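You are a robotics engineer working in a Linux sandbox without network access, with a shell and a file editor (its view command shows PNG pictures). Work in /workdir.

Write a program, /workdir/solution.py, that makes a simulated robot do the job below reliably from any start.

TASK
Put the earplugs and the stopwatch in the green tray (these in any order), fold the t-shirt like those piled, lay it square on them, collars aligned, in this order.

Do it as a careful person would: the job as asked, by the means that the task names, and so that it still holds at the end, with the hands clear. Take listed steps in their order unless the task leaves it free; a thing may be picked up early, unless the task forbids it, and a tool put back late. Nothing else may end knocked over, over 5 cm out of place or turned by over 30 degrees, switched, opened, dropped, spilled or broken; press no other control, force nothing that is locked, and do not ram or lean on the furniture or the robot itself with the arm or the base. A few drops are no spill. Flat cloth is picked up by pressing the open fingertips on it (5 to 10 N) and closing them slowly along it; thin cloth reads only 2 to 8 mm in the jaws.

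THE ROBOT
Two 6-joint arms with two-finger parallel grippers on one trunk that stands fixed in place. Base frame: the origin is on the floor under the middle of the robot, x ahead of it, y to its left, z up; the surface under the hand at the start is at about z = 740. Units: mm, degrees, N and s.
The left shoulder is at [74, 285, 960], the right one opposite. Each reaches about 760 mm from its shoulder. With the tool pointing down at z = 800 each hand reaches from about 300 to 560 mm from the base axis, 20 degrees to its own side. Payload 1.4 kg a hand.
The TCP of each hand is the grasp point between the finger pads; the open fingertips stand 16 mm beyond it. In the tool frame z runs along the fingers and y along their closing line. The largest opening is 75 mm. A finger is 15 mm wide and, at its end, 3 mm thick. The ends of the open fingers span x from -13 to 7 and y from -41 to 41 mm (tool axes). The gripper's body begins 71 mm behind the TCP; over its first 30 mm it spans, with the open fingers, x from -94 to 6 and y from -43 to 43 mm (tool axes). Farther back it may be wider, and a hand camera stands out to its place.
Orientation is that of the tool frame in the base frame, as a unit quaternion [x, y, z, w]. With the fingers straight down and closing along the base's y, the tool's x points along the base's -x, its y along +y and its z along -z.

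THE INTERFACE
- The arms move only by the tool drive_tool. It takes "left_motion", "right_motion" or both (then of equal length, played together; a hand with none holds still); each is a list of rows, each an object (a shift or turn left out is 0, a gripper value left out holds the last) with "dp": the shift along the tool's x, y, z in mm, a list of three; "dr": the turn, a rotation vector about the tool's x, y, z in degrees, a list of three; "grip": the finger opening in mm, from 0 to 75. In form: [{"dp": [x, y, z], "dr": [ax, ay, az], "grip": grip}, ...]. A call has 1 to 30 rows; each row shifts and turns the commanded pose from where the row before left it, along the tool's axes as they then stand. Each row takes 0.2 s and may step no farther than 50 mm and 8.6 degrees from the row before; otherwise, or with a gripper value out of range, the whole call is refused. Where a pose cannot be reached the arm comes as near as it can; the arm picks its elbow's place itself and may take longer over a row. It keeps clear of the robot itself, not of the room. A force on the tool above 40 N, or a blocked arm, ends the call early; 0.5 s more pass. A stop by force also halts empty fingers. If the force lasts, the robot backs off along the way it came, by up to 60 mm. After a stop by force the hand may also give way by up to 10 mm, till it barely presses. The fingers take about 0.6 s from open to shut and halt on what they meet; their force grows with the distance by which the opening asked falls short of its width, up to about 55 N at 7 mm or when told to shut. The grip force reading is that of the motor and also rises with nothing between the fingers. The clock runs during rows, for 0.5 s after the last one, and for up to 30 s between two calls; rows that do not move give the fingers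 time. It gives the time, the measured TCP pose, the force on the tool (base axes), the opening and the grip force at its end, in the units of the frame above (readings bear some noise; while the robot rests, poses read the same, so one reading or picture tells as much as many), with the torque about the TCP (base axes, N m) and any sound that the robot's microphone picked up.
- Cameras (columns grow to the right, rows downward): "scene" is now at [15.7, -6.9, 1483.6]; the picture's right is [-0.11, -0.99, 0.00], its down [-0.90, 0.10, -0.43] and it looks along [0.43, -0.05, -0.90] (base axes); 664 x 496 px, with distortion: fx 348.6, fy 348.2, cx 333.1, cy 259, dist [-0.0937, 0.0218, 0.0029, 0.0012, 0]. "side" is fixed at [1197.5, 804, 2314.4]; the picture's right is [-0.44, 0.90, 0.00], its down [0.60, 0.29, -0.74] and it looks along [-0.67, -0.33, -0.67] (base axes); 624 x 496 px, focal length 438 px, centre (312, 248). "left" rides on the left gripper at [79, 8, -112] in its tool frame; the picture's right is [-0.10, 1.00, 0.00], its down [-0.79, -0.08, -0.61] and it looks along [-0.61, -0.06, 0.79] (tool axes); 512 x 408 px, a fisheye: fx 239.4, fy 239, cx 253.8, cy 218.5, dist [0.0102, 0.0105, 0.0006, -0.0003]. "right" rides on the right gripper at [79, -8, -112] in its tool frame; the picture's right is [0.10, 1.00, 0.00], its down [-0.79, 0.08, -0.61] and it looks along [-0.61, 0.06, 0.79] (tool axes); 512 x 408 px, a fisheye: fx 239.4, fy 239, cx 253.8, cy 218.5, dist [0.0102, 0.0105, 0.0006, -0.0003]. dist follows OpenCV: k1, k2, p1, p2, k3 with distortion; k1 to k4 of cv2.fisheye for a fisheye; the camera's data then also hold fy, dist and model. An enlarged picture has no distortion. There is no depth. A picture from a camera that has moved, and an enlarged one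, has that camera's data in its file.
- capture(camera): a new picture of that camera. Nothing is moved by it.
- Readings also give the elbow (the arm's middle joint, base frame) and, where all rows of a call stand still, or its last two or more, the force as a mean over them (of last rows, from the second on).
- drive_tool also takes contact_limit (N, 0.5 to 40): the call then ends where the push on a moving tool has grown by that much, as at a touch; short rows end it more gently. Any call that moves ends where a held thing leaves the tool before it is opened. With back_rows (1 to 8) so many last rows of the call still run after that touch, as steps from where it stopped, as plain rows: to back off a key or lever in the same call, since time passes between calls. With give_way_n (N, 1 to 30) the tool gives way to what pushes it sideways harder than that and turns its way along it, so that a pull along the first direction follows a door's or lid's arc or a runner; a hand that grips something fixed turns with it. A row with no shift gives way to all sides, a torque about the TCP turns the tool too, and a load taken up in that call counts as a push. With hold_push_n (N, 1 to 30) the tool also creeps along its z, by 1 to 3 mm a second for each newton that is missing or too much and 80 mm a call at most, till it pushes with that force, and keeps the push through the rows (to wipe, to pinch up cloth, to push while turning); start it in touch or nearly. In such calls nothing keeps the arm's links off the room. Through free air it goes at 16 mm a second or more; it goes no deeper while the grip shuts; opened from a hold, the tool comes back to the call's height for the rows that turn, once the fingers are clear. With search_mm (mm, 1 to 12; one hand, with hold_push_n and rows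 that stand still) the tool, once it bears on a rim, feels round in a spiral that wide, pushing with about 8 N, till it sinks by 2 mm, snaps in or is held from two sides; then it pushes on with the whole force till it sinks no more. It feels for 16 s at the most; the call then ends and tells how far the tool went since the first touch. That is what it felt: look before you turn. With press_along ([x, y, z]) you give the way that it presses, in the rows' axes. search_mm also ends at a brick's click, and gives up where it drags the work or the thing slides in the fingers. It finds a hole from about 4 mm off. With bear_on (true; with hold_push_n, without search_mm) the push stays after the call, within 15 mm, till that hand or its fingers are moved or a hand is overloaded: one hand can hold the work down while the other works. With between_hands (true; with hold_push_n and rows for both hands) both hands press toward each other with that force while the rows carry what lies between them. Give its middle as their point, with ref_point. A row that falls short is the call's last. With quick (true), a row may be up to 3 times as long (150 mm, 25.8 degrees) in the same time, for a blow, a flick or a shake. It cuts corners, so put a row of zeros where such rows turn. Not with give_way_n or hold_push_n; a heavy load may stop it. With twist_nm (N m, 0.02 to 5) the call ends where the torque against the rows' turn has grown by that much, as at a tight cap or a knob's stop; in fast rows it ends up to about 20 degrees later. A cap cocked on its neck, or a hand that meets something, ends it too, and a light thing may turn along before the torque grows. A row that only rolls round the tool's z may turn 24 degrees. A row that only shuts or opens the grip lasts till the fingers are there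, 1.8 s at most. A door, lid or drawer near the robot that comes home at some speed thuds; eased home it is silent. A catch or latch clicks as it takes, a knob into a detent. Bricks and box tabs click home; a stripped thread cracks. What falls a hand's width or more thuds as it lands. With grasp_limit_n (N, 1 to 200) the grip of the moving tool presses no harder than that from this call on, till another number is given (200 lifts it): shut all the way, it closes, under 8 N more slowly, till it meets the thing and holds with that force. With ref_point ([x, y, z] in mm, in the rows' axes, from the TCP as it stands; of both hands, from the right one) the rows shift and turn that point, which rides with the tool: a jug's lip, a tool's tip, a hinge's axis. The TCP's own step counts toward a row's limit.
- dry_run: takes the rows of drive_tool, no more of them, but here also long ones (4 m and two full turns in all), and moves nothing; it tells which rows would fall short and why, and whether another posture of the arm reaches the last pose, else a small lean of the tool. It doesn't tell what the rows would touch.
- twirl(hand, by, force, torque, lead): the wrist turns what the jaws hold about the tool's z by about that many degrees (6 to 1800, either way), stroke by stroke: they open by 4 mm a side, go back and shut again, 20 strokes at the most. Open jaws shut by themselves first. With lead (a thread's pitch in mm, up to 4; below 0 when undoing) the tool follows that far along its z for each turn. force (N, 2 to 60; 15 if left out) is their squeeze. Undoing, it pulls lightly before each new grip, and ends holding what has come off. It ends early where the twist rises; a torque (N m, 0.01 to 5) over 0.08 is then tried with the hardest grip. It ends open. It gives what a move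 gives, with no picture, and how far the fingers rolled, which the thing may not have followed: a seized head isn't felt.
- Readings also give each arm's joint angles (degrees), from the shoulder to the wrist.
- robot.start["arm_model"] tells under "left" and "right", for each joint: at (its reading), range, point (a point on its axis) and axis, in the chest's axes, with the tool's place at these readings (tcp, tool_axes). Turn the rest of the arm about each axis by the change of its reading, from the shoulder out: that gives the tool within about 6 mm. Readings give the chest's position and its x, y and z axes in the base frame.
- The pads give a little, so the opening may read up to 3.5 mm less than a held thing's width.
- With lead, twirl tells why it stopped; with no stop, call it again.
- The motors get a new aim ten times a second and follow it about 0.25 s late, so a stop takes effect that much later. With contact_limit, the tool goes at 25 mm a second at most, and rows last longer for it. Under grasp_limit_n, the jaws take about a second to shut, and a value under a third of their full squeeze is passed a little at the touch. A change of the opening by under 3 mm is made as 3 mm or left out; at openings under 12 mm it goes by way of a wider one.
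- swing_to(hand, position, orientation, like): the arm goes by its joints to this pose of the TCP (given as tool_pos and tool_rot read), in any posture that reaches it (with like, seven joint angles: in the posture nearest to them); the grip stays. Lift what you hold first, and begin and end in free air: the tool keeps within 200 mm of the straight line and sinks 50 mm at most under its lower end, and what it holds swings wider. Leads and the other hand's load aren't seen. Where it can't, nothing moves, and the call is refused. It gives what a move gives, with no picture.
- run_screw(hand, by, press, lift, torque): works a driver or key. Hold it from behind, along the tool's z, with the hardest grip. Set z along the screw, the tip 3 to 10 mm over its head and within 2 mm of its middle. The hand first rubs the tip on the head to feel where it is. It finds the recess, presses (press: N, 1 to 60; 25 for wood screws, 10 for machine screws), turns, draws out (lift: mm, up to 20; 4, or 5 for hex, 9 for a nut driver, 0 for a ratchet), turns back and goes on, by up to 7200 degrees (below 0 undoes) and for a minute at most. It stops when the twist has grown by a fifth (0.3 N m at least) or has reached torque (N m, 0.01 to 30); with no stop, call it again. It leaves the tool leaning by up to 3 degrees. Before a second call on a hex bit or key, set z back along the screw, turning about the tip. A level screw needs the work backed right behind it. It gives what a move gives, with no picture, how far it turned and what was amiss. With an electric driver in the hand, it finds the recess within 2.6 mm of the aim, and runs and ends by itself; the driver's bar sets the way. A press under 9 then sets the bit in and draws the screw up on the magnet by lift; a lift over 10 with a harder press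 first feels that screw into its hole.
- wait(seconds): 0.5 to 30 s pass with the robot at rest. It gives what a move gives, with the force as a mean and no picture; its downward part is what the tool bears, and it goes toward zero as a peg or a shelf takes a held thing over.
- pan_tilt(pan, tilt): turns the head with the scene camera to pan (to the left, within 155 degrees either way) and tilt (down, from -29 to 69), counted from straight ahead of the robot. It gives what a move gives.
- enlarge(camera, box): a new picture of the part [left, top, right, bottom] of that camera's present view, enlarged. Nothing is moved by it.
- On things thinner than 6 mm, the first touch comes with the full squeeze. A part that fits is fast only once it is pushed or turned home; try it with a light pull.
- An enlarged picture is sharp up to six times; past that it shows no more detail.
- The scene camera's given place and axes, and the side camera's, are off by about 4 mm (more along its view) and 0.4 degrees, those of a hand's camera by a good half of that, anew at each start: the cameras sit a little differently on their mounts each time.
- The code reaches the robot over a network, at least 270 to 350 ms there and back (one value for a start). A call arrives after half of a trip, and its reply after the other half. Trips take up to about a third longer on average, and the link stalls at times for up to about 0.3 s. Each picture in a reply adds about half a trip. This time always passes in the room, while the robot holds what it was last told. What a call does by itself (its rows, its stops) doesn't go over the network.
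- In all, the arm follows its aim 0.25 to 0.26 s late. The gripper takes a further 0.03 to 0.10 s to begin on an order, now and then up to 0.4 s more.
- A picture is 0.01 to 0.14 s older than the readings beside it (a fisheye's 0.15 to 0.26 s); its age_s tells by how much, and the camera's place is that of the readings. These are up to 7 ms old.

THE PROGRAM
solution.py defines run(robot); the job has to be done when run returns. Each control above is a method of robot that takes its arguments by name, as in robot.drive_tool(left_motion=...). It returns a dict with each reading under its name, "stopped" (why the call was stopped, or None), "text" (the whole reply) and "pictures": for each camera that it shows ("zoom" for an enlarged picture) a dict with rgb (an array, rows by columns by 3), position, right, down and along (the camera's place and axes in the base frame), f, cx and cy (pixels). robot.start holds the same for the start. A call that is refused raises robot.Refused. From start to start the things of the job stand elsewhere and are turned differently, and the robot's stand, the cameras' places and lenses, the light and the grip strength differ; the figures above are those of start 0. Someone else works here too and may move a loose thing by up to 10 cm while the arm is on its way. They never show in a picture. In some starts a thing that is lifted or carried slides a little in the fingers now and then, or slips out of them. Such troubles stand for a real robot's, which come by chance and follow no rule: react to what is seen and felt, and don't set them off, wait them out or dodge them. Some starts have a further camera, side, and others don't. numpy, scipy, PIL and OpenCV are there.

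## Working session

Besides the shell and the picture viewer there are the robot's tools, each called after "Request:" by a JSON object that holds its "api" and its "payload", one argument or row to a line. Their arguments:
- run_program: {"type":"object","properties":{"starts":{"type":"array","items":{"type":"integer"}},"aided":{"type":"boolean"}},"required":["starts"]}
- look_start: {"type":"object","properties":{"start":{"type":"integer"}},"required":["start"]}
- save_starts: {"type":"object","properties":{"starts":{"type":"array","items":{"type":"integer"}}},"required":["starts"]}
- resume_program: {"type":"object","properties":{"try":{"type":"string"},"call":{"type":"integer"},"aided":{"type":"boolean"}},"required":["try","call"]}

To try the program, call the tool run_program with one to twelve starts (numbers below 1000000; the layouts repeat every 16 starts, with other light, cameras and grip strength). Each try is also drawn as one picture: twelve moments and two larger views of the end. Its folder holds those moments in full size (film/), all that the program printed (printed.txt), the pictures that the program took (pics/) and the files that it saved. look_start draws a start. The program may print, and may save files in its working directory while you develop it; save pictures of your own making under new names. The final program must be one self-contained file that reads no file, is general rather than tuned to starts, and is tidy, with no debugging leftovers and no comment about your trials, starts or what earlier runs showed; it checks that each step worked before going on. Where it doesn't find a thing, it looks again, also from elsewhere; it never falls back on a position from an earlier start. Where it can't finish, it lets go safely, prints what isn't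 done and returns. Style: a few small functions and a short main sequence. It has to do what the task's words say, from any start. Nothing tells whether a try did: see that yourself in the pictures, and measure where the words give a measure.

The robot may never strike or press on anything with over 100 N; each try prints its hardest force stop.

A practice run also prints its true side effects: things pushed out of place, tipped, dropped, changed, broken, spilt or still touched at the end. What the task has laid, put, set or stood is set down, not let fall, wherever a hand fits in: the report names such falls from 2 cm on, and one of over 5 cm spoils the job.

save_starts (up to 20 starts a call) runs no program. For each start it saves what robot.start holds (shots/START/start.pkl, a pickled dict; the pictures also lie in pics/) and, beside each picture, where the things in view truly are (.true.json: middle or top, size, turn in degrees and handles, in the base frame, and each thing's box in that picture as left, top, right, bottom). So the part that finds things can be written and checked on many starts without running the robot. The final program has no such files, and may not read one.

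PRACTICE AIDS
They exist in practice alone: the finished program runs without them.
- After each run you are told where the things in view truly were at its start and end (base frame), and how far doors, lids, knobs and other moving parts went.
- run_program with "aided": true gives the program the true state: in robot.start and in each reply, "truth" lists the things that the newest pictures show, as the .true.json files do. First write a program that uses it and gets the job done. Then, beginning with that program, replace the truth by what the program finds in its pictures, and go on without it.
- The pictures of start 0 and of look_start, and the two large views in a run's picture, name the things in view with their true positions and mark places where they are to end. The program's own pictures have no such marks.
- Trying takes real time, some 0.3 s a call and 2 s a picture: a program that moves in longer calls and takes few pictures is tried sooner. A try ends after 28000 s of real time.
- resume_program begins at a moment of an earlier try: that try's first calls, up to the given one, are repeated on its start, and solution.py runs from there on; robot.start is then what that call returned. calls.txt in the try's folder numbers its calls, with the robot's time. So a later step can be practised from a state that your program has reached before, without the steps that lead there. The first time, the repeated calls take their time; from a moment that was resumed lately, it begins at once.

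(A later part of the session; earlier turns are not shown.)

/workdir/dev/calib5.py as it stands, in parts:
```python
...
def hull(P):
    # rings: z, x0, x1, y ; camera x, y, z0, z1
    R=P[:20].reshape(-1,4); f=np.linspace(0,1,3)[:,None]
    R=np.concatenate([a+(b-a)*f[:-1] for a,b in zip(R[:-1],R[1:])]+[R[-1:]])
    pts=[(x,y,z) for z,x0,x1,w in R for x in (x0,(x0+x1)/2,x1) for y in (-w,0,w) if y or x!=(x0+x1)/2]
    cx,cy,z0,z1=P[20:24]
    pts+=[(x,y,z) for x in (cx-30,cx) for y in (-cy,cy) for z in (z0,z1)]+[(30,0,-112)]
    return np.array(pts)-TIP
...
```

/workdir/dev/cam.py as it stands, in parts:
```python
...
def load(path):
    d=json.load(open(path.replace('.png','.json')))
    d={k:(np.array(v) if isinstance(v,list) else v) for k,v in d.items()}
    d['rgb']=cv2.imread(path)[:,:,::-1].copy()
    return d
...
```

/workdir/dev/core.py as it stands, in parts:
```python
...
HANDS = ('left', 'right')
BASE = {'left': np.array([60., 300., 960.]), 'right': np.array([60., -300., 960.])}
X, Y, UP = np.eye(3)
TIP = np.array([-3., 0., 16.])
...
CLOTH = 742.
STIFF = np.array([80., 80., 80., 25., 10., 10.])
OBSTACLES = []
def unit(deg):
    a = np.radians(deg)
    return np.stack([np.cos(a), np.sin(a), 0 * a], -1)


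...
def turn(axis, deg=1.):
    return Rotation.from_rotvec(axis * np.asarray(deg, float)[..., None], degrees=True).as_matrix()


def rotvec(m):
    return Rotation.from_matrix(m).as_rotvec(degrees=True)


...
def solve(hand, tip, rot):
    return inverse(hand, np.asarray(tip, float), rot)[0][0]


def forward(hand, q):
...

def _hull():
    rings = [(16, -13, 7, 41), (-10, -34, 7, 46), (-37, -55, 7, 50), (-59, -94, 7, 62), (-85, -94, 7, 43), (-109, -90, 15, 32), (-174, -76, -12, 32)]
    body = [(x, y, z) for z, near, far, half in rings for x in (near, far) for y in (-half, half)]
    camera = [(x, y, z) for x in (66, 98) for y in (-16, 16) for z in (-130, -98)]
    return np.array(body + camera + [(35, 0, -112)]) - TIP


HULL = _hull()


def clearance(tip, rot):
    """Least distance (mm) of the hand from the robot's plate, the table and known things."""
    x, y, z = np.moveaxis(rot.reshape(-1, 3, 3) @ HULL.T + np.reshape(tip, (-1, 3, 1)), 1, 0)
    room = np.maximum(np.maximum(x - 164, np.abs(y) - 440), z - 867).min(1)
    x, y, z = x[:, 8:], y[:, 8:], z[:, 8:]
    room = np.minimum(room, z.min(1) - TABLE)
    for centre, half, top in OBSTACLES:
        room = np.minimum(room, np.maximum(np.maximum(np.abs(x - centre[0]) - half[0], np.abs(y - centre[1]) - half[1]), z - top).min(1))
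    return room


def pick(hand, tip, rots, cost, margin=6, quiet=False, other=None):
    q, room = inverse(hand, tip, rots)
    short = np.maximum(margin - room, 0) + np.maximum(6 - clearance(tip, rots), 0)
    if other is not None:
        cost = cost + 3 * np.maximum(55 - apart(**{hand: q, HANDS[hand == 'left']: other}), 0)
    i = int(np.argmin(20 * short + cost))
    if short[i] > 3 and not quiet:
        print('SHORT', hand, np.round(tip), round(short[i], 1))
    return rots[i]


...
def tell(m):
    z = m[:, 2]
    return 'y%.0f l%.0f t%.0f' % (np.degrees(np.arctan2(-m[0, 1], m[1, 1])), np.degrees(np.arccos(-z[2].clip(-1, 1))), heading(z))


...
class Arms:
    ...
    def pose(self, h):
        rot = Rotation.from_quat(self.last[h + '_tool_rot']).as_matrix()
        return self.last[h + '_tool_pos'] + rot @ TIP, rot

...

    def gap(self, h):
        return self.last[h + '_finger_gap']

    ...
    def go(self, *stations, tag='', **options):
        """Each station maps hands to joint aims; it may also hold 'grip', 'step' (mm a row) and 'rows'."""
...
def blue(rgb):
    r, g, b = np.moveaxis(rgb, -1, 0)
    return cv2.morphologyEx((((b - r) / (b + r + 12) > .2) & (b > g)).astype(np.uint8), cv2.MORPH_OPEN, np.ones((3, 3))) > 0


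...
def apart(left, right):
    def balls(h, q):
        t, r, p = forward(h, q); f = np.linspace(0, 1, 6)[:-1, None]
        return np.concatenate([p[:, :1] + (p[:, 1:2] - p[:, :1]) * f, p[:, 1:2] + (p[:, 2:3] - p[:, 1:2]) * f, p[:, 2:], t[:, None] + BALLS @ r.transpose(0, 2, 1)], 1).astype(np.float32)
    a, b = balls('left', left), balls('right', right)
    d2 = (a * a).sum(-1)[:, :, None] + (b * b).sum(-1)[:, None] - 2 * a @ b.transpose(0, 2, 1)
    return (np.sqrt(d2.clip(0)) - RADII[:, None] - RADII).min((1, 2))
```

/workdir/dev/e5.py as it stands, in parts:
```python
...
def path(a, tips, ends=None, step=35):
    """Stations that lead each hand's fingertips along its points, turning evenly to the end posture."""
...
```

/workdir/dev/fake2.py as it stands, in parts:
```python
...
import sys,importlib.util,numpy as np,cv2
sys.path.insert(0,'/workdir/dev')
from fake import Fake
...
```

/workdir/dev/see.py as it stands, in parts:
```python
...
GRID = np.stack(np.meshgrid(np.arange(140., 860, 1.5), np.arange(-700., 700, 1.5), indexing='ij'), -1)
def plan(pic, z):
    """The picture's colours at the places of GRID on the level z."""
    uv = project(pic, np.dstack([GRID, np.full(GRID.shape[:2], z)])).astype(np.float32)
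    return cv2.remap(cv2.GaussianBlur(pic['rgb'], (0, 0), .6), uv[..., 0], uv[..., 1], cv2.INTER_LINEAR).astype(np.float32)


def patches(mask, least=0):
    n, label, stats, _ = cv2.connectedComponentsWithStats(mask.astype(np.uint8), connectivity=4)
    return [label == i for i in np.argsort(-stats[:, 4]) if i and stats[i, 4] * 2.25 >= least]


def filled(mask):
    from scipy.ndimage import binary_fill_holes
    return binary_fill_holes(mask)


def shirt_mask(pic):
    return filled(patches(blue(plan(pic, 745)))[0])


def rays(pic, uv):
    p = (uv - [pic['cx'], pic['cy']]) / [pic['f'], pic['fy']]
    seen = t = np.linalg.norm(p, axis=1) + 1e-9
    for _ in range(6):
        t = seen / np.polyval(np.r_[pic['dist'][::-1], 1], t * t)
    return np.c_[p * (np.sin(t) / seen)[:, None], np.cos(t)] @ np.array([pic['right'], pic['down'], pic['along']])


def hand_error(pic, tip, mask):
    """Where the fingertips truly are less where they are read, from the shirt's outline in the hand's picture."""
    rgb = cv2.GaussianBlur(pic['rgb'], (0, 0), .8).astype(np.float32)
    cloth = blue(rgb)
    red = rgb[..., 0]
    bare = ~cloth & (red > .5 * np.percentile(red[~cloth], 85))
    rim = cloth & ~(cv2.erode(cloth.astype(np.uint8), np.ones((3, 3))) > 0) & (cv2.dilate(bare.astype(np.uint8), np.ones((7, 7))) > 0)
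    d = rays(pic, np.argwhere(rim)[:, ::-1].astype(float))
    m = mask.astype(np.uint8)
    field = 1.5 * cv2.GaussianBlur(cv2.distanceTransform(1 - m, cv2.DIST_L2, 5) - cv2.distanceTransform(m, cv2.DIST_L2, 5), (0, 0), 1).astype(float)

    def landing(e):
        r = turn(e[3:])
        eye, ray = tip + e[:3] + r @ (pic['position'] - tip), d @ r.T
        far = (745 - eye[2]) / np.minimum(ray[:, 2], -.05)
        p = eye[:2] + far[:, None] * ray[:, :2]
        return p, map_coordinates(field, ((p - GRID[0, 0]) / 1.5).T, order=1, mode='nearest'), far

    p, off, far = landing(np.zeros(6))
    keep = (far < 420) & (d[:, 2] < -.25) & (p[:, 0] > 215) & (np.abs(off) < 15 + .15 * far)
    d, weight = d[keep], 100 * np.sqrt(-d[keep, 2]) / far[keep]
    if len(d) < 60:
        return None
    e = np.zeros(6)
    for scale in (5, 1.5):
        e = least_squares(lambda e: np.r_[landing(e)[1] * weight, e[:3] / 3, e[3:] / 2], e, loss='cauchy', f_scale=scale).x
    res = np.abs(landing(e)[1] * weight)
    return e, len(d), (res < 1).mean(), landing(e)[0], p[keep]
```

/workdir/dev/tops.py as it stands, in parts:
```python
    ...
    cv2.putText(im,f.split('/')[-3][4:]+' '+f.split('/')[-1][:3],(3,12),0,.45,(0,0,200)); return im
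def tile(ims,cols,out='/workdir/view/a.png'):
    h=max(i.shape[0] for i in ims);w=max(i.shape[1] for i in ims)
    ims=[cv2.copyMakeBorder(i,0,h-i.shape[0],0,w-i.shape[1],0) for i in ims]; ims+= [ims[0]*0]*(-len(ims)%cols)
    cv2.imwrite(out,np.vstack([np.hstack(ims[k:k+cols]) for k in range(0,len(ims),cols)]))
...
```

View /workdir/runs/007_start6/film.png

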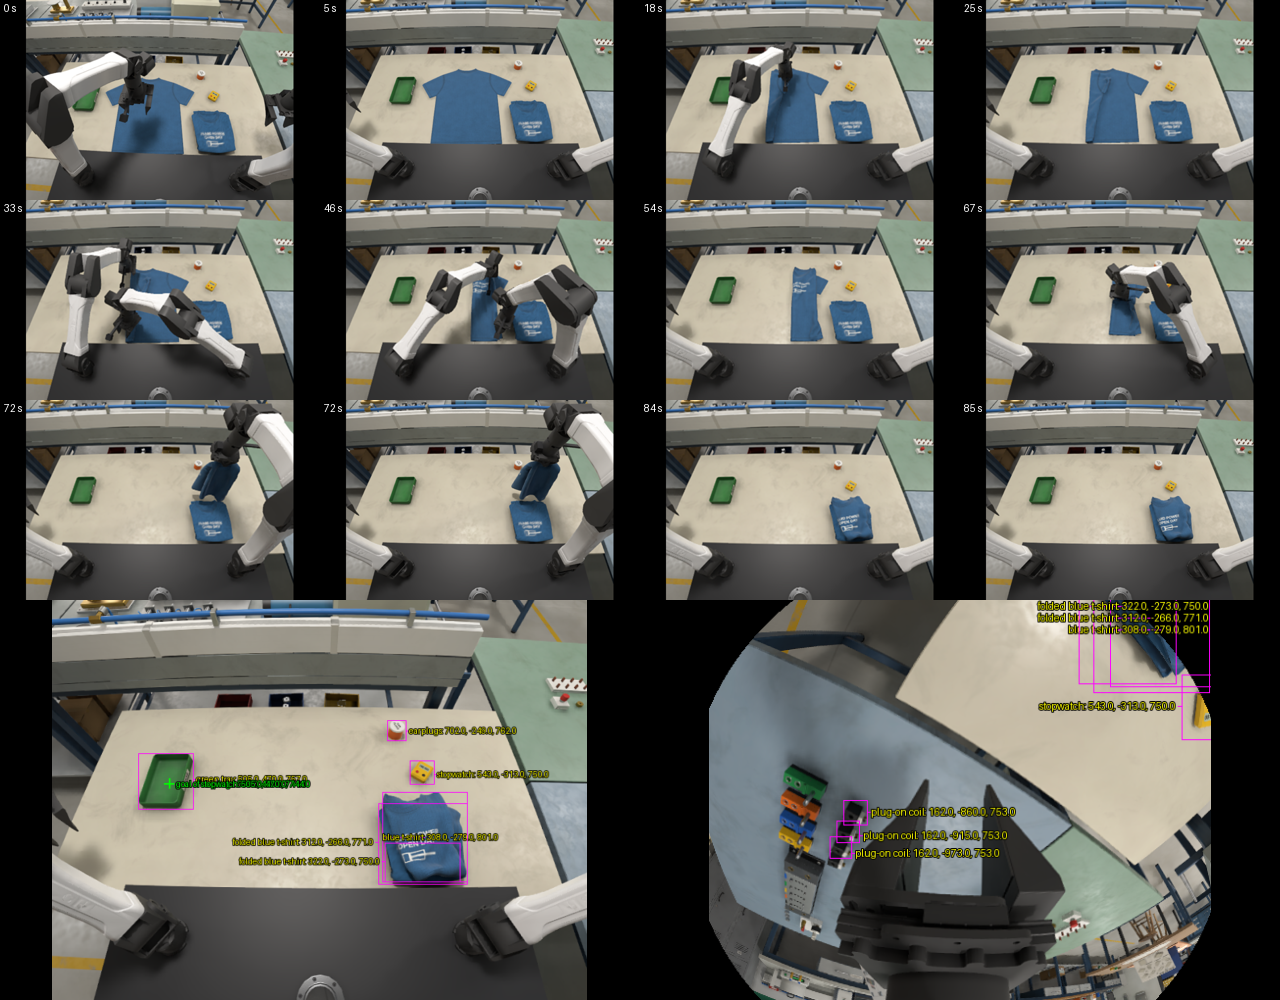

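```bash
cd /workdir/dev; cat > an1.py <<'E'
import json,sys,glob,numpy as np
from core import *
np.set_printoptions(linewidth=200,suppress=True,precision=2)
L=[]
for f in sorted(glob.glob('/workdir/runs/00[67]_start*/log.json')):
    for l in json.load(open(f)):
        l['f']=f.split('/')[-2]; L.append(l)
print(set(l['tag'] for l in L))
def wrench_tau(l):
    h=l['h'];q=np.array(l['q']); t,r,_=forward(h,q+np.r_[np.zeros((1,6)),np.eye(6)*.01])
    tcp=t-r@TIP; Jv=(tcp[1:]-tcp[0])/np.radians(.01)/1000; Jw=rotvec(r[1:]@r[0].T)/.01
    return Jv@np.array(l['F'])+Jw@np.array(l['T'])
import matplotlib
E
python3 - <<'E'
import sys; sys.path.insert(0,'/workdir/dev')
exec(open('/workdir/dev/an1.py').read().replace('import matplotlib',''))
import cv2
im=np.full((640,1500,3),255,np.uint8)
for l in L:
    if not l['ok']: continue
    e=np.array(l['aim'])-l['q']; tau=wrench_tau(l)
    col={'press':(0,0,255),'close':(0,160,255),'hover':(255,0,0)}.get(l['tag'],(0,150,0))
    for j in range(6):
        sx=[30,30,30,15,15,15][j]; sy=[15,15,15,40,60,60][j]
        cv2.circle(im,(int(250+500*(j%3)+e[j]*sx*1.5),int(160+320*(j//3)+tau[j]*sy)),2,col,-1)
for j in range(6):
    cx,cy=250+500*(j%3),160+320*(j//3); cv2.line(im,(cx-240,cy),(cx+240,cy),(0,0,0)); cv2.line(im,(cx,cy-150),(cx,cy+150),(0,0,0))
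    for k in range(-10,11): 
        x=int(cx+k*[30,30,30,15,15,15][j]*1.5)
        if abs(x-cx)<240: cv2.line(im,(x,cy-3),(x,cy+3),(0,0,0))
cv2.imwrite('/workdir/view/a.png',im)
E=np.array([np.array(l['aim'])-l['q'] for l in L if l['ok']]); T=np.array([wrench_tau(l) for l in L if l['ok']])
for j in range(6):
    k=np.polyfit(np.radians(E[:,j]),T[:,j],1); print(j,k,np.std(T[:,j]-np.polyval(k,np.radians(E[:,j]))))
for tag in ('hover','away','press','close','flap','page','carry','lay'):
    e=np.array([np.array(l['aim'])-l['q'] for l in L if l['ok'] and l['tag']==tag]); print(tag,len(e),e.mean(0),e.std(0))
E
```

```text
{'', 'press', 'away', 'flap', 'page', 'carry', 'close', 'hover', 'fold', 'lay'}
0 [-14.32   0.05] 0.4021597758982895
1 [-28.94  -0.86] 2.102222001862085
2 [-13.3   -0.61] 1.470036472247483
3 [-0.19  0.2 ] 0.9595339407812923
4 [-4.51  0.  ] 0.26942159127412424
5 [-3.1   0.01] 0.10250741462679672
hover 65 [ 0.03  1.12  0.31 -1.17  0.27 -0.04] [0.33 1.09 1.51 0.9  1.17 0.81]
away 71 [ 0.21 -0.48  0.25  0.64 -0.83  0.58] [1.09 1.8  1.91 2.14 2.36 1.51]
press 64 [-0.03  3.31  1.71 -2.37  0.37  0.  ] [0.47 1.33 1.88 2.03 1.76 0.77]
close 64 [-0.4   3.81  0.44 -0.24  0.19 -0.36] [0.74 1.96 2.8  2.7  2.2  1.02]
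flap 12 [-0.2   1.24 -0.76 -2.04  0.76 -1.  ] [0.1  0.55 0.79 0.59 0.16 0.22]
page 19 [-0.36  0.25  0.25 -1.57  0.76 -0.8 ] [0.46 3.11 5.29 3.28 0.96 1.23]
carry 20 [-0.27  0.23  0.23 -0.39  1.11 -0.91] [0.74 2.35 2.76 1.76 1.13 0.39]
lay 16 [-0.23  0.91  0.3  -0.27 -0.56 -0.37] [0.99 2.81 1.91 1.6  0.95 1.48]
```

View /workdir/view/a.png

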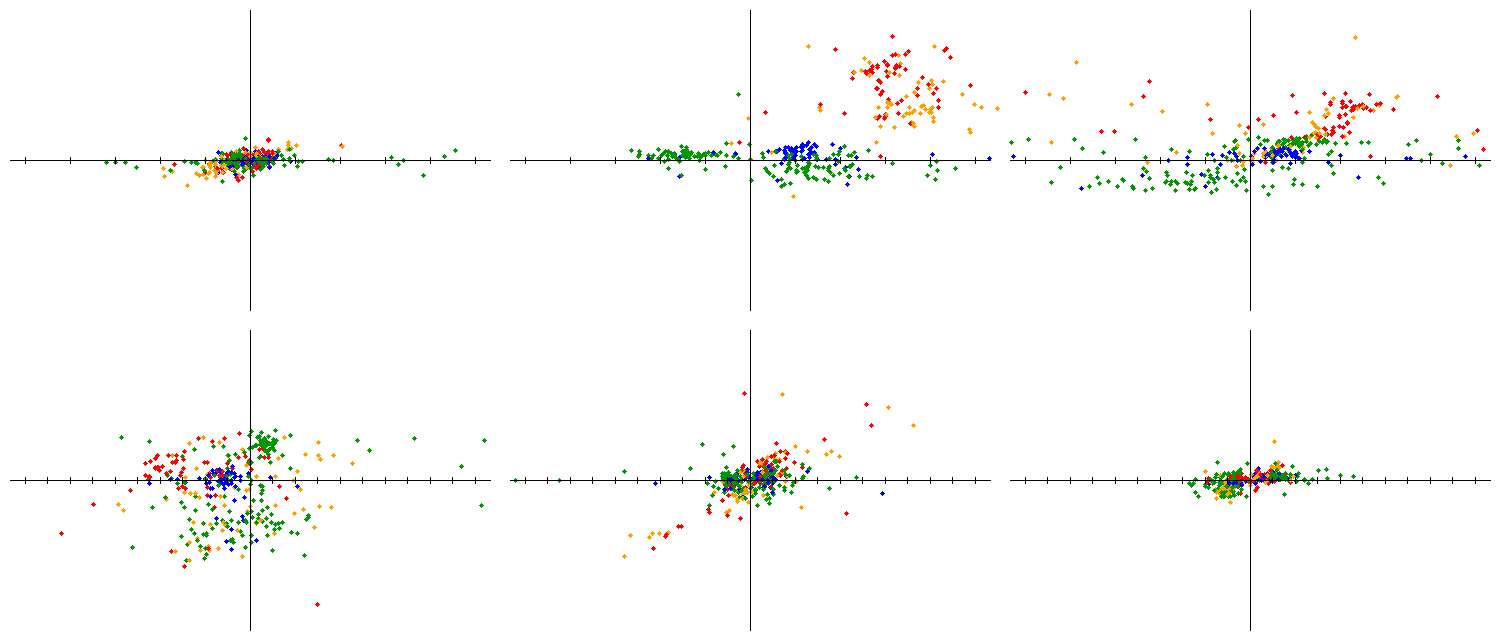

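```bash
cd /workdir/dev; grep -n "pressing" -B6 -A6 e4.py | cut -c1-230 | head -50; python3 - <<'E'
import sys; sys.path.insert(0,'/workdir/dev')
exec(open('/workdir/dev/an1.py').read().replace('import matplotlib',''))
prev={}
for l in L:
    k=(l['f'],l['h'])
    if l['tag']=='hover': prev[k]=l
    if l['tag']=='press' and l['ok'] and k in prev and prev[k]['ok']:
        p=prev[k]; h=l['h']; q=np.array(l['q']); out=unit(q[0]); B=np.array([out,np.cross(UP,out),UP])
        t=lambda q: forward(h,q)[0][0]
        print(l['f'],h[0],'r%d'%np.linalg.norm((t(q)-BASE[h])[:2]),'pitch %d sway %d'%(180-q[1:4].sum(),q[4]),'hoverlag',(B@(t(p['aim'])-t(p['q']))).round(),'cmd-meas',(B@(t(l['aim'])-t(q))).round(),'dq',(np.array(l['aim'])-q).round(1)[1:5],'F',(B@l['F']).round())
E
```

```text
9-        m = blue(rgb)
10-        off = (np.r_[extreme(xy[m], mark_dir), CLOTH] - mark).clip(-25, 25) if m.any() else 0 * UP
11-        spot = spot + off
12-        print(h[0], tell(rot), 'off', off[:2].round(), end=' ')
13-    q = solve(h, spot, rot)
14-    fix = (a.aim[h] - solve(h, *a.pose(h))) * [.7, 0, 0, 0, .7, .7]
15:    a.go({h: solve(h, spot + UP * 10, rot) + fix, 'grip': opening, 'rows': 2}, {h: pressing(h, q, force) + fix, 'step': 14}, tag='press')
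16-    print('at', (a.pose(h)[0] - spot).round(), 'F', round(a.last[h + '_force'][2]), end=' ')
17-    robot.capture(camera=h)
18:    a.go(*[{h: pressing(h, solve(h, spot - out * (opening - g) / 2, rot), force) + fix, 'grip': g} for g in np.linspace(opening, 0, 5)[1:]], tag='close')
19-    print('to', (a.pose(h)[0] - spot).round(), end=' ')
20-    return spot - out * opening / 2, rot
21-
22-
23-def flap(robot, a, h, S, s, where, opening, du, elev, high):
24-    D = lambda u, v: (S(u, v) - S(0, 0)) / np.hypot(u, v)
{'close', '', 'carry', 'lay', 'page', 'fold', 'away', 'flap', 'hover', 'press'}
006_start0 r r499 pitch 5 sway 1 hoverlag [  0.  -2. -15.] cmd-meas [-15.  -6. -35.] dq [ 3.2  2.1 -2.3 -0.2] F [ 6.  1. 12.]
006_start0 l r512 pitch 4 sway 0 hoverlag [1. 5. 3.] cmd-meas [-12.  -1. -41.] dq [ 8.7 -8.2  3.   1. ] F [-11.   1.  13.]
006_start10 l r484 pitch 0 sway 0 hoverlag [ 9.  4. -4.] cmd-meas [-14.   5. -32.] dq [ 3.5  0.9 -1.1  0.4] F [ 6.  1. 12.]
006_start10 r r512 pitch 5 sway -4 hoverlag [  5.  -8. -11.] cmd-meas [-17.  -3. -37.] dq [ 3.2  2.3 -1.9 -0.9] F [ 2. -0. 11.]
006_start12 r r450 pitch -1 sway 0 hoverlag [  3.  -2. -12.] cmd-meas [-12.  -2. -28.] dq [ 3.   1.1 -1.6 -1. ] F [-2. -1.  8.]
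006_start12 l r443 pitch 0 sway 0 hoverlag [  0.   2. -11.] cmd-meas [-13.  -1. -28.] dq [ 3.   1.2 -1.5  1.3] F [-1.  1.  8.]
006_start13 r r502 pitch 6 sway 1 hoverlag [  0.  -2. -14.] cmd-meas [-17.  -4. -36.] dq [ 3.8  1.  -1.  -0.1] F [ 3.  1. 10.]
006_start13 l r504 pitch 2 sway 2 hoverlag [ -2.   6. -12.] cmd-meas [-17.   2. -35.] dq [ 2.8  2.7 -1.8  1.4] F [-6.  1.  8.]
006_start14 l r499 pitch 1 sway 1 hoverlag [ 2.  1. -3.] cmd-meas [-17.  -1. -33.] dq [ 1.9  4.2 -2.9  2.3] F [ 4.  2. 14.]
006_start2 r r502 pitch 6 sway 1 hoverlag [  1.  -3. -14.] cmd-meas [-17.  -4. -36.] dq [ 3.5  1.8 -1.7 -0.2] F [ 5.  1. 11.]
006_start2 l r510 pitch 3 sway 0 hoverlag [ 9.  5. -8.] cmd-meas [-10.  -2. -23.] dq [ 4.2 -3.   1.3  0.8] F [ 0. -1.  8.]
006_start4 r r456 pitch -3 sway 0 hoverlag [ -2.  -3. -13.] cmd-meas [ -1.  -9. -32.] dq [ 3.6  0.4 -3.5 -1.8] F [-6.  1.  8.]
006_start4 l r465 pitch -1 sway 0 hoverlag [  3.   1. -13.] cmd-meas [-14.   1. -30.] dq [ 2.8  2.  -2.   1.3] F [3. 1. 9.]
006_start6 l r478 pitch 1 sway 0 hoverlag [ -0.   4. -13.] cmd-meas [ -9.   4. -32.] dq [ 2.9  2.1 -3.2 -0.2] F [ 1. -1.  9.]
006_start6 r r517 pitch 10 sway -1 hoverlag [  6.  -7. -10.] cmd-meas [-14.  -4. -39.] dq [ 6.1 -3.3  1.6 -0.2] F [-2. -1. 10.]
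006_start7 r r484 pitch 0 sway 0 hoverlag [ 6. -3. -5.] cmd-meas [-14.  -7. -33.] dq [ 3.1  1.9 -1.8 -1.2] F [2. 0. 8.]
006_start7 l r499 pitch 0 sway 0 hoverlag [  4.  -1. -10.] cmd-meas [-19.  -0. -33.] dq [ 2.9  2.2 -0.8  1.6] F [2. 2. 8.]
006_start9 l r463 pitch 2 sway -1 hoverlag [  2.   6. -14.] cmd-meas [-10.   5. -42.] dq [ 4.9  0.6 -2.9  0.4] F [-7. -0. 14.]
006_start9 r r539 pitch 11 sway -1 hoverlag [  1.  -4. -15.] cmd-meas [-26.   1. -43.] dq [ 3.5  2.7 -0.5 -0.9] F [ 5. -1. 12.]
007_start0 l r505 pitch 14 sway 5 hoverlag [ -2.   3. -14.] cmd-meas [-13.   1. -35.] dq [ 3.2  2.1 -3.1  0.5] F [ 0. -1. 12.]
007_start0 l r477 pitch 5 sway 1 hoverlag [ -2.   3. -14.] cmd-meas [ -7.   4. -33.] dq [ 2.8  2.4 -4.4  1.3] F [ 2.  0. 12.]
007_start0 l r500 pitch 23 sway -33 hoverlag [ -3.  -2. -10.] cmd-meas [-15.   9. -44.] dq [ 4.4  1.7 -3.   3.3] F [-4.  1. 16.]
007_start0 r r363 pitch 5 sway 22 hoverlag [-3.  3. -6.] cmd-meas [-16.  -8. -26.] dq [ 3.   1.5 -1.8 -3.2] F [-0. -2.  9.]
007_start12 l r492 pitch 12 sway 3 hoverlag [ -2.   5. -13.] cmd-meas [-11.   4. -33.] dq [ 2.7  2.9 -4.1  0.7] F [ 2. -0. 13.]
007_start12 l r434 pitch 0 sway 0 hoverlag [ -3.   3. -12.] cmd-meas [ -5.   4. -30.] dq [ 2.7  2.3 -4.7  1. ] F [ 3.  1. 12.]
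007_start12 l r475 pitch 26 sway -31 hoverlag [-3.  0. -8.] cmd-meas [-29.   2. -41.] dq [4.1 1.7 0.1 1.6] F [-3.  1. 12.]
007_start12 r r365 pitch 11 sway 22 hoverlag [-2.  3. -5.] cmd-meas [-28. -11. -30.] dq [ 3.1  1.8  0.6 -3.7] F [-1. -1. 12.]
007_start13 l r490 pitch 12 sway 4 hoverlag [ -3.   4. -12.] cmd-meas [-11.   6. -32.] dq [ 3.   2.1 -3.3  0.6] F [ 2. -1. 12.]
007_start13 r r506 pitch 7 sway 4 hoverlag [1. 0. 5.] cmd-meas [ -9.   5. -34.] dq [ 3.2  1.7 -3.1  0.9] F [ 2. -1. 17.]
007_start14 l r486 pitch 9 sway 3 hoverlag [ -3.   5. -12.] cmd-meas [ -8.   6. -31.] dq [ 2.6  2.6 -4.2  1.1] F [ 2. -0. 12.]
007_start14 l r471 pitch 4 sway 0 hoverlag [ -2.   6. -11.] cmd-meas [ -8.   6. -34.] dq [ 3.   2.5 -4.2  1.7] F [ 2.  1. 14.]
007_start14 l r480 pitch 21 sway -32 hoverlag [-1.  0. -8.] cmd-meas [-11.   4. -40.] dq [ 4.4  2.  -4.6  2. ] F [-5.  3. 18.]
007_start14 r r373 pitch 8 sway 16 hoverlag [-1.  3. -6.] cmd-meas [-27.  -8. -31.] dq [ 3.7  1.7 -0.  -3.1] F [-2. -2. 13.]
007_start15 l r471 pitch 9 sway 0 hoverlag [ -4.   3. -12.] cmd-meas [-12.   4. -30.] dq [ 2.3  3.2 -3.9  0.4] F [ 2. -1. 12.]
007_start15 l r295 pitch -15 sway -34 hoverlag [ 37. -25.  19.] cmd-meas [ 23. -10. -26.] dq [ 4.3 -0.9 -8.4 -0.2] F [-2.  1. 27.]
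007_start15 r r349 pitch -8 sway 12 hoverlag [ -6.  20. -29.] cmd-meas [-11.  25. -53.] dq [ 8.9  0.5 -6.9  4.3] F [ 3. -3. 16.]
007_start2 l r500 pitch 14 sway 5 hoverlag [ -1.   3. -12.] cmd-meas [-12.   3. -31.] dq [ 2.6  2.5 -3.3  0.4] F [ 2. -2. 12.]
007_start2 l r594 pitch 37 sway 13 hoverlag [ -2.   2. -12.] cmd-meas [-21.   2. -36.] dq [ 2.9  1.5 -0.2  0.9] F [0. 1. 5.]
007_start2 r r407 pitch 2 sway -3 hoverlag [-3. -3. -7.] cmd-meas [-13.   3. -30.] dq [ 3.3  2.1 -3.7  1.6] F [ 1.  3. 17.]
007_start3 l r481 pitch 11 sway 0 hoverlag [ -4.   3. -13.] cmd-meas [-11.   4. -33.] dq [ 3.1  2.2 -3.6  0.5] F [ 3. -0. 13.]
007_start3 l r392 pitch 1 sway 0 hoverlag [-5. -0. -8.] cmd-meas [-13.   1. -29.] dq [ 3.1  2.3 -3.5  0.3] F [ 3.  0. 14.]
007_start3 r r434 pitch 0 sway 0 hoverlag [-2. -5. -8.] cmd-meas [ -6.   1. -32.] dq [ 3.3  1.8 -4.2  0.7] F [ 3.  2. 14.]
007_start4 l r492 pitch 15 sway 3 hoverlag [ -2.   5. -13.] cmd-meas [-11.   6. -32.] dq [ 3.1  2.1 -3.3  0.8] F [ 2. -0. 13.]
007_start4 r r394 pitch 1 sway 0 hoverlag [  4.  -6. -11.] cmd-meas [ -4.  -6. -27.] dq [ 4.   0.2 -2.9 -0.8] F [ 1.  2. 13.]
007_start5 l r544 pitch 24 sway 7 hoverlag [ -3.   4. -12.] cmd-meas [-19.   3. -28.] dq [ 2.1  1.8 -0.5  0.2] F [ 1. -0.  6.]
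007_start5 l r582 pitch 31 sway -39 hoverlag [-16. -10.  -8.] cmd-meas [-39.  -7. -34.] dq [ 0.3  5.9 -0.  -0.3] F [-0.  1.  6.]
007_start5 r r437 pitch 4 sway 14 hoverlag [-13.   2. -13.] cmd-meas [-23.  -3. -28.] dq [ 1.6  5.  -4.4 -0.4] F [ 0. -1.  9.]
007_start6 l r479 pitch 11 sway 0 hoverlag [ -2.   2. -12.] cmd-meas [-10.   2. -31.] dq [ 2.6  2.7 -4.1  0.5] F [ 2. -1. 12.]
007_start6 l r575 pitch 32 sway 5 hoverlag [ -1.   0. -14.] cmd-meas [-26.   1. -38.] dq [2.8 2.  0.4 0.6] F [-0. -0. 10.]
007_start6 r r513 pitch 0 sway 19 hoverlag [  2.   0. -10.] cmd-meas [ -8.  -7. -42.] dq [ 3.2  2.1 -4.1 -3.7] F [ 3. -2. 14.]
007_start6 r r466 pitch 5 sway 4 hoverlag [ -3.  -2. -12.] cmd-meas [-11.  -0. -33.] dq [ 2.8  2.8 -4.   0.4] F [ 3.  0. 14.]
007_start7 l r479 pitch 11 sway 2 hoverlag [ -3.   2. -12.] cmd-meas [-11.   1. -31.] dq [ 2.7  2.3 -3.5  0.6] F [ 2. -1. 13.]
007_start7 l r581 pitch 42 sway 10 hoverlag [ -3.   1. -12.] cmd-meas [-26.   5. -39.] dq [3.  1.6 0.8 0.5] F [-0. -1.  5.]
007_start7 r r441 pitch 0 sway 13 hoverlag [-6.  2. -9.] cmd-meas [ -9.  -2. -33.] dq [ 3.2  2.1 -4.5 -1.8] F [ 3. -3. 15.]
007_start7 l r507 pitch 27 sway -29 hoverlag [-3. -3. -7.] cmd-meas [-23.   4. -38.] dq [ 3.4  2.2 -1.2  1.2] F [-1.  0.  9.]
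007_start7 r r318 pitch 3 sway 18 hoverlag [-1.  5. -5.] cmd-meas [-16. -12. -28.] dq [ 3.7  1.8 -3.  -4.3] F [-3. -1. 18.]
007_start9 l r484 pitch 9 sway 0 hoverlag [ -2.   5. -13.] cmd-meas [-10.   5. -27.] dq [ 2.3  2.2 -3.   0.3] F [ 2.  0. 11.]
007_start9 l r390 pitch 0 sway 0 hoverlag [ -2.   0. -10.] cmd-meas [ -3.   3. -28.] dq [ 2.8  2.2 -5.3  0.7] F [ 1.  1. 12.]
007_start9 l r329 pitch 10 sway -40 hoverlag [-2. -3. -6.] cmd-meas [-23.  15. -32.] dq [ 4.1  2.1 -1.9  5.2] F [-3.  1. 18.]
007_start9 r r393 pitch 5 sway 4 hoverlag [-3.  2. -7.] cmd-meas [-20.  -3. -27.] dq [ 3.3  1.7 -1.3 -1. ] F [-2.  1. 11.]
```

```bash
cd /workdir/dev; cp core.py core2.py; cp see.py see1.py; python3 - <<'E'
s=open('core.py').read()
s=s.replace("STIFF = np.array([80., 80., 80., 25., 10., 10.])","STIFF = np.array([80., 80., 80., 10., 10., 10.])\nPLAY = np.array([.45, 1.2, .9, 1.1, .8, .8])")
s=s.replace('''def _hull():
    rings = [(16, -13, 7, 41), (-10, -34, 7, 46), (-37, -55, 7, 50),''','''def hull(opening):
    g = opening / 2
    rings = [(16, -13, 7, g + 3.5), (-10, -34, 7, g + 8.5), (-37, -55, 7, g + 12.5),''')
s=s.replace('''HULL = _hull()


def clearance(tip, rot):''','''def clearance(tip, rot, opening=45):''').replace("@ HULL.T","@ hull(opening).T")
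s=s.replace("def pick(hand, tip, rots, cost, margin=6, quiet=False, other=None):","def pick(hand, tip, rots, cost, margin=6, quiet=False, other=None, opening=45):").replace("np.maximum(6 - clearance(tip, rots), 0)","np.maximum(6 - clearance(tip, rots, opening), 0)")
s=s.replace('''    def gap(self, h):''','''    def joints(self, h):
        return solve(h, *self.pose(h))

    def steered(self, h, q):
        """Joint aim that brings the sticky joints from where they are to q."""
        now = self.joints(h)
        lag, way = self.aim[h] - now, np.sign(q - now)
        return np.where(np.abs(q - now) < .1, self.aim[h], q + np.where(way * lag > .5 * PLAY, lag, way * PLAY))

    def travel(self, goals, **more):
        """Moves the hands to their joint aims in the order that keeps the arms farthest apart."""
        def room(order):
            at, least = dict(self.aim), 70
            for step in order:
                least = min(least, apart(**{h: np.linspace(at[h], step.get(h, at[h]), 12) for h in HANDS}).min())
                at.update(step)
            return least
        singly = [{h: q} for h, q in goals.items()]
        order = max([goals], singly, singly[::-1], key=room)
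        if room(order) < 50: print('travel', round(room(order)), end=' ')
        return self.go(*[{**step, **more} for step in order], {'rows': 1}, tag='travel')

    def gap(self, h):''')
open('core.py','w').write(s)

s=open('see.py').read()
i=s.index('def hand_error')
s=s[:i]+'''def hand_error(pic, tip, mask):
    """Shift and turn of the true hand against its reading, from the shirt's outline in the hand's picture."""
    rgb = cv2.GaussianBlur(pic['rgb'], (0, 0), .8).astype(np.float32)
    cloth = cv2.morphologyEx(blue(rgb).astype(np.uint8), cv2.MORPH_CLOSE, disc(6))
    red = rgb[..., 0]
    bare = (cloth == 0) & (red > .5 * np.percentile(red[cloth == 0], 85))
    rim = (cloth > cv2.erode(cloth, disc(1))) & (cv2.dilate(bare.astype(np.uint8), disc(3)) > 0)
    d = rays(pic, np.argwhere(rim)[:, ::-1].astype(float))
    m = mask.astype(np.uint8)
    field = 1.5 * cv2.GaussianBlur(cv2.distanceTransform(1 - m, cv2.DIST_L2, 5) - cv2.distanceTransform(m, cv2.DIST_L2, 5), (0, 0), 1).astype(float)

    def landing(e):
        r = turn(e[3:])
        eye, ray = tip + e[:3] + r @ (pic['position'] - tip), d @ r.T
        far = (744 - eye[2]) / np.minimum(ray[:, 2], -.05)
        p = eye[:2] + far[:, None] * ray[:, :2]
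        return p, map_coordinates(field, ((p - GRID[0, 0]) / 1.5).T, order=1, mode='nearest'), far

    p, off, far = landing(np.zeros(6))
    keep = (far < 520) & (d[:, 2] < -.3) & (p[:, 0] > 205) & (np.abs(off) < 15 + .12 * far)
    d, weight = d[keep], 240 * np.sqrt(-d[keep, 2]) / far[keep]
    if len(d) < 60:
        return None
    e, spread = np.zeros(6), np.array([7, 7, 6, 3, 3, 3])
    for scale in (12, 8, 5, 3, 2, 2, 1.5, 1.5, 1.5):
        miss = landing(e)[1] * weight
        slope = np.stack([landing(e + step)[1] * weight - miss for step in np.eye(6) * .2], 1) / .2
        trust = .1 / (scale ** 2 + miss ** 2) / (1 + (miss / scale / 3) ** 2)
        info = slope.T * trust @ slope + np.diag(1. / spread ** 2)
        e = e - np.linalg.solve(info, slope.T @ (trust * miss) + e / spread ** 2)
    return e, len(d), (np.abs(landing(e)[1] * weight) < 2).mean(), np.sqrt(np.diag(np.linalg.inv(info))), landing(e)[0]
'''
s=s.replace('''def shirt_mask(pic):
    return filled(patches(blue(plan(pic, 745)))[0])''','''def disc(radius):
    return cv2.getStructuringElement(cv2.MORPH_ELLIPSE, (2 * radius + 1,) * 2)


def shirt_mask(pic):
    return filled(cv2.morphologyEx(patches(blue(plan(pic, 744)))[0].astype(np.uint8), cv2.MORPH_CLOSE, disc(4)))''')
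open('see.py','w').write(s)
E
cat > an2.py <<'E'
import sys,glob,json,importlib.util,numpy as np
sys.path.insert(0,'/workdir/dev')
from cam import load
exec(open('/workdir/dev/core.py').read()+open('/workdir/dev/see.py').read())
np.set_printoptions(linewidth=200,suppress=True,precision=1)
CAM={'left':np.array([79,8,-112.]),'right':np.array([79,-8,-112.])}
def tip_of(pic,h):
    s=1 if h=='right' else -1
    R,D,A=np.array([.1*s,1,0]),np.array([-.79,.08*s,-.61]),np.array([-.61,.06*s,.79])
    rot=Rotation.align_vectors([pic['right'],pic['down'],pic['along']],[R,D,A])[0].as_matrix()
    return pic['position']+rot@(TIP-CAM[h]),rot
if __name__=='__main__':
  for s in sys.argv[2:]:
    for f in sorted(glob.glob(f'/workdir/runs/{sys.argv[1]}_start{s}/pics/*.png')):
        n=f.split('/')[-1][:-4]
        if n.startswith('000'): continue
        pic=load(f)
        if n.endswith('zoom') and pic['position'][0]<200:
            try: mask=shirt_mask(pic)
            except Exception: pass
        if n[4:] in HANDS:
            t,rot=tip_of(pic,n[4:]); r=hand_error(pic,t,mask)
            if r and r[2]>.5: print(s,n,t.round(),tell(rot),r[0],r[1],round(r[2],2),r[3][:3])
E
python3 an2.py 007 2 6 7 5 | cut -c1-150
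```

```text
2 008_left [543. 180. 779.] y11 l15 t7 [-1.   1.5  4.9 -1.3 -2.2 -1.2] 395 0.9 [0.5 0.6 1. ]
2 010_left [548. 180. 741.] y11 l16 t7 [-3.8  1.4  4.9 -1.4 -2.7 -0.2] 411 0.83 [0.3 0.6 0.5]
2 014_left [563. -65. 770.] y9 l32 t-16 [-3.7 -1.8  8.1  0.4 -0.4  0.7] 349 0.81 [4.  3.1 1.3]
2 021_left [577.  24. 779.] y-7 l36 t-8 [ 1.6  0.4 10.  -0.8  0.1  0.2] 221 0.6 [5.4 1.8 3.1]
2 022_right [276.  43. 773.] y173 l2 t27 [ 1.6 -3.2  5.3 -2.3  0.7  0.3] 251 0.98 [2.1 0.9 3.8]
2 026_right [282.  43. 743.] y173 l5 t8 [-1.1 -2.6  5.9 -2.7  1.1  0.3] 218 0.89 [1.7 0.5 3.8]
2 039_right [ 423. -186.  771.] y-91 l19 t85 [ 4.9 -1.1 -2.7 -0.2  1.7  0.8] 722 0.62 [1.8 0.8 1.7]
2 050_left [ 157. -256.  903.] y-90 l28 t-90 [ 0.1 -4.   0.6 -1.3  0.1 -3.8] 142 0.96 [5.2 5.1 5.6]
6 007_left [541. 327. 778.] y11 l11 t8 [-0.   1.4  5.4  0.4  0.  -3.2] 357 0.95 [0.6 0.7 1.4]
6 010_left [539. 328. 741.] y11 l11 t8 [ 0.9  0.9  6.3 -0.1  0.1 -3.5] 333 0.87 [0.4 0.6 0.7]
6 014_left [557.  78. 769.] y10 l15 t-0 [ -5.3 -11.6   5.7   1.5   0.3  -3.6] 359 0.81 [3.  2.3 1. ]
6 021_left [612. 188. 780.] y0 l29 t-0 [-2.1 -3.6  6.3  2.2 -0.7 -0.9] 236 0.91 [4.6 3.1 3. ]
6 022_right [229. 179. 776.] y-26 l15 t152 [ 0.1 -0.6  0.7  0.7 -1.8 -2.9] 222 0.91 [3.3 5.2 3. ]
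6 025_right [225. 186. 750.] y-27 l20 t149 [-2.4 -2.4  5.4  0.7 -1.9 -1.8] 180 0.99 [3.3 0.6 3.7]
6 030_left [619. -79. 774.] y-5 l48 t-15 [-3.8 -2.9  1.8  2.5 -0.3 -3.2] 212 0.88 [3.7 4.5 1.6]
6 037_right [438. -20. 778.] y85 l7 t78 [-2.4  5.2 -2.1 -0.8 -2.4 -3.1] 717 0.54 [0.7 0.8 0.8]
6 039_right [439. -30. 743.] y85 l7 t74 [-1.   4.6 -1.3 -2.1 -2.3 -3.2] 642 0.5 [0.8 0.6 0.7]
7 008_left [537. 227. 778.] y11 l11 t5 [-0.2  2.7  7.5 -0.3 -1.7 -0.8] 388 0.94 [0.5 0.6 1.1]
7 010_left [534. 227. 741.] y11 l12 t5 [ 0.7  2.6  9.1 -0.5 -1.5 -0.9] 394 0.86 [0.4 0.4 0.6]
7 014_left [542. -17. 769.] y10 l21 t-16 [-2.4 -7.   6.8  0.9 -1.1 -0.9] 368 0.83 [3.8 2.4 1. ]
7 020_left [620.  80. 779.] y-7 l39 t-8 [ 1.7 -2.6  8.5  0.5 -0.   0.1] 199 0.72 [5.  3.4 2.8]
7 021_right [242.  99. 774.] y-29 l11 t144 [ -0.1 -11.3   6.4  -4.1  -0.2   0.3] 119 0.95 [3.6 0.6 3.5]
7 024_right [235. 105. 745.] y-30 l14 t145 [ -4.2 -15.6   0.1  -0.    0.   -1.8] 83 0.6 [3.  0.5 5.9]
5 008_left [591. 223. 779.] y11 l23 t8 [-5.1 -5.8 16.   0.7 -6.4  1.1] 337 0.84 [1.2 1.6 2. ]
5 020_left [626.  75. 874.] y-7 l42 t-7 [ 3.2 -5.8 16.2 -2.2 -4.3 -1.7] 242 0.81 [5.6 1.6 2.7]
5 021_right [333.  83. 879.] y172 l14 t-2 [  1.3 -10.1   0.3  -0.6   1.2  -2.7] 339 0.99 [3.6 2.4 3.1]
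5 024_right [355.  92. 749.] y174 l20 t-4 [-5.4 -4.3 11.  -0.   1.5  1.5] 236 0.82 [4.  5.5 3.6]
5 038_right [ 507. -192.  779.] y-93 l12 t77 [13.  -5.2  1.   2.3 -0.2 -2.7] 570 0.79 [1.9 1.  1.5]
```

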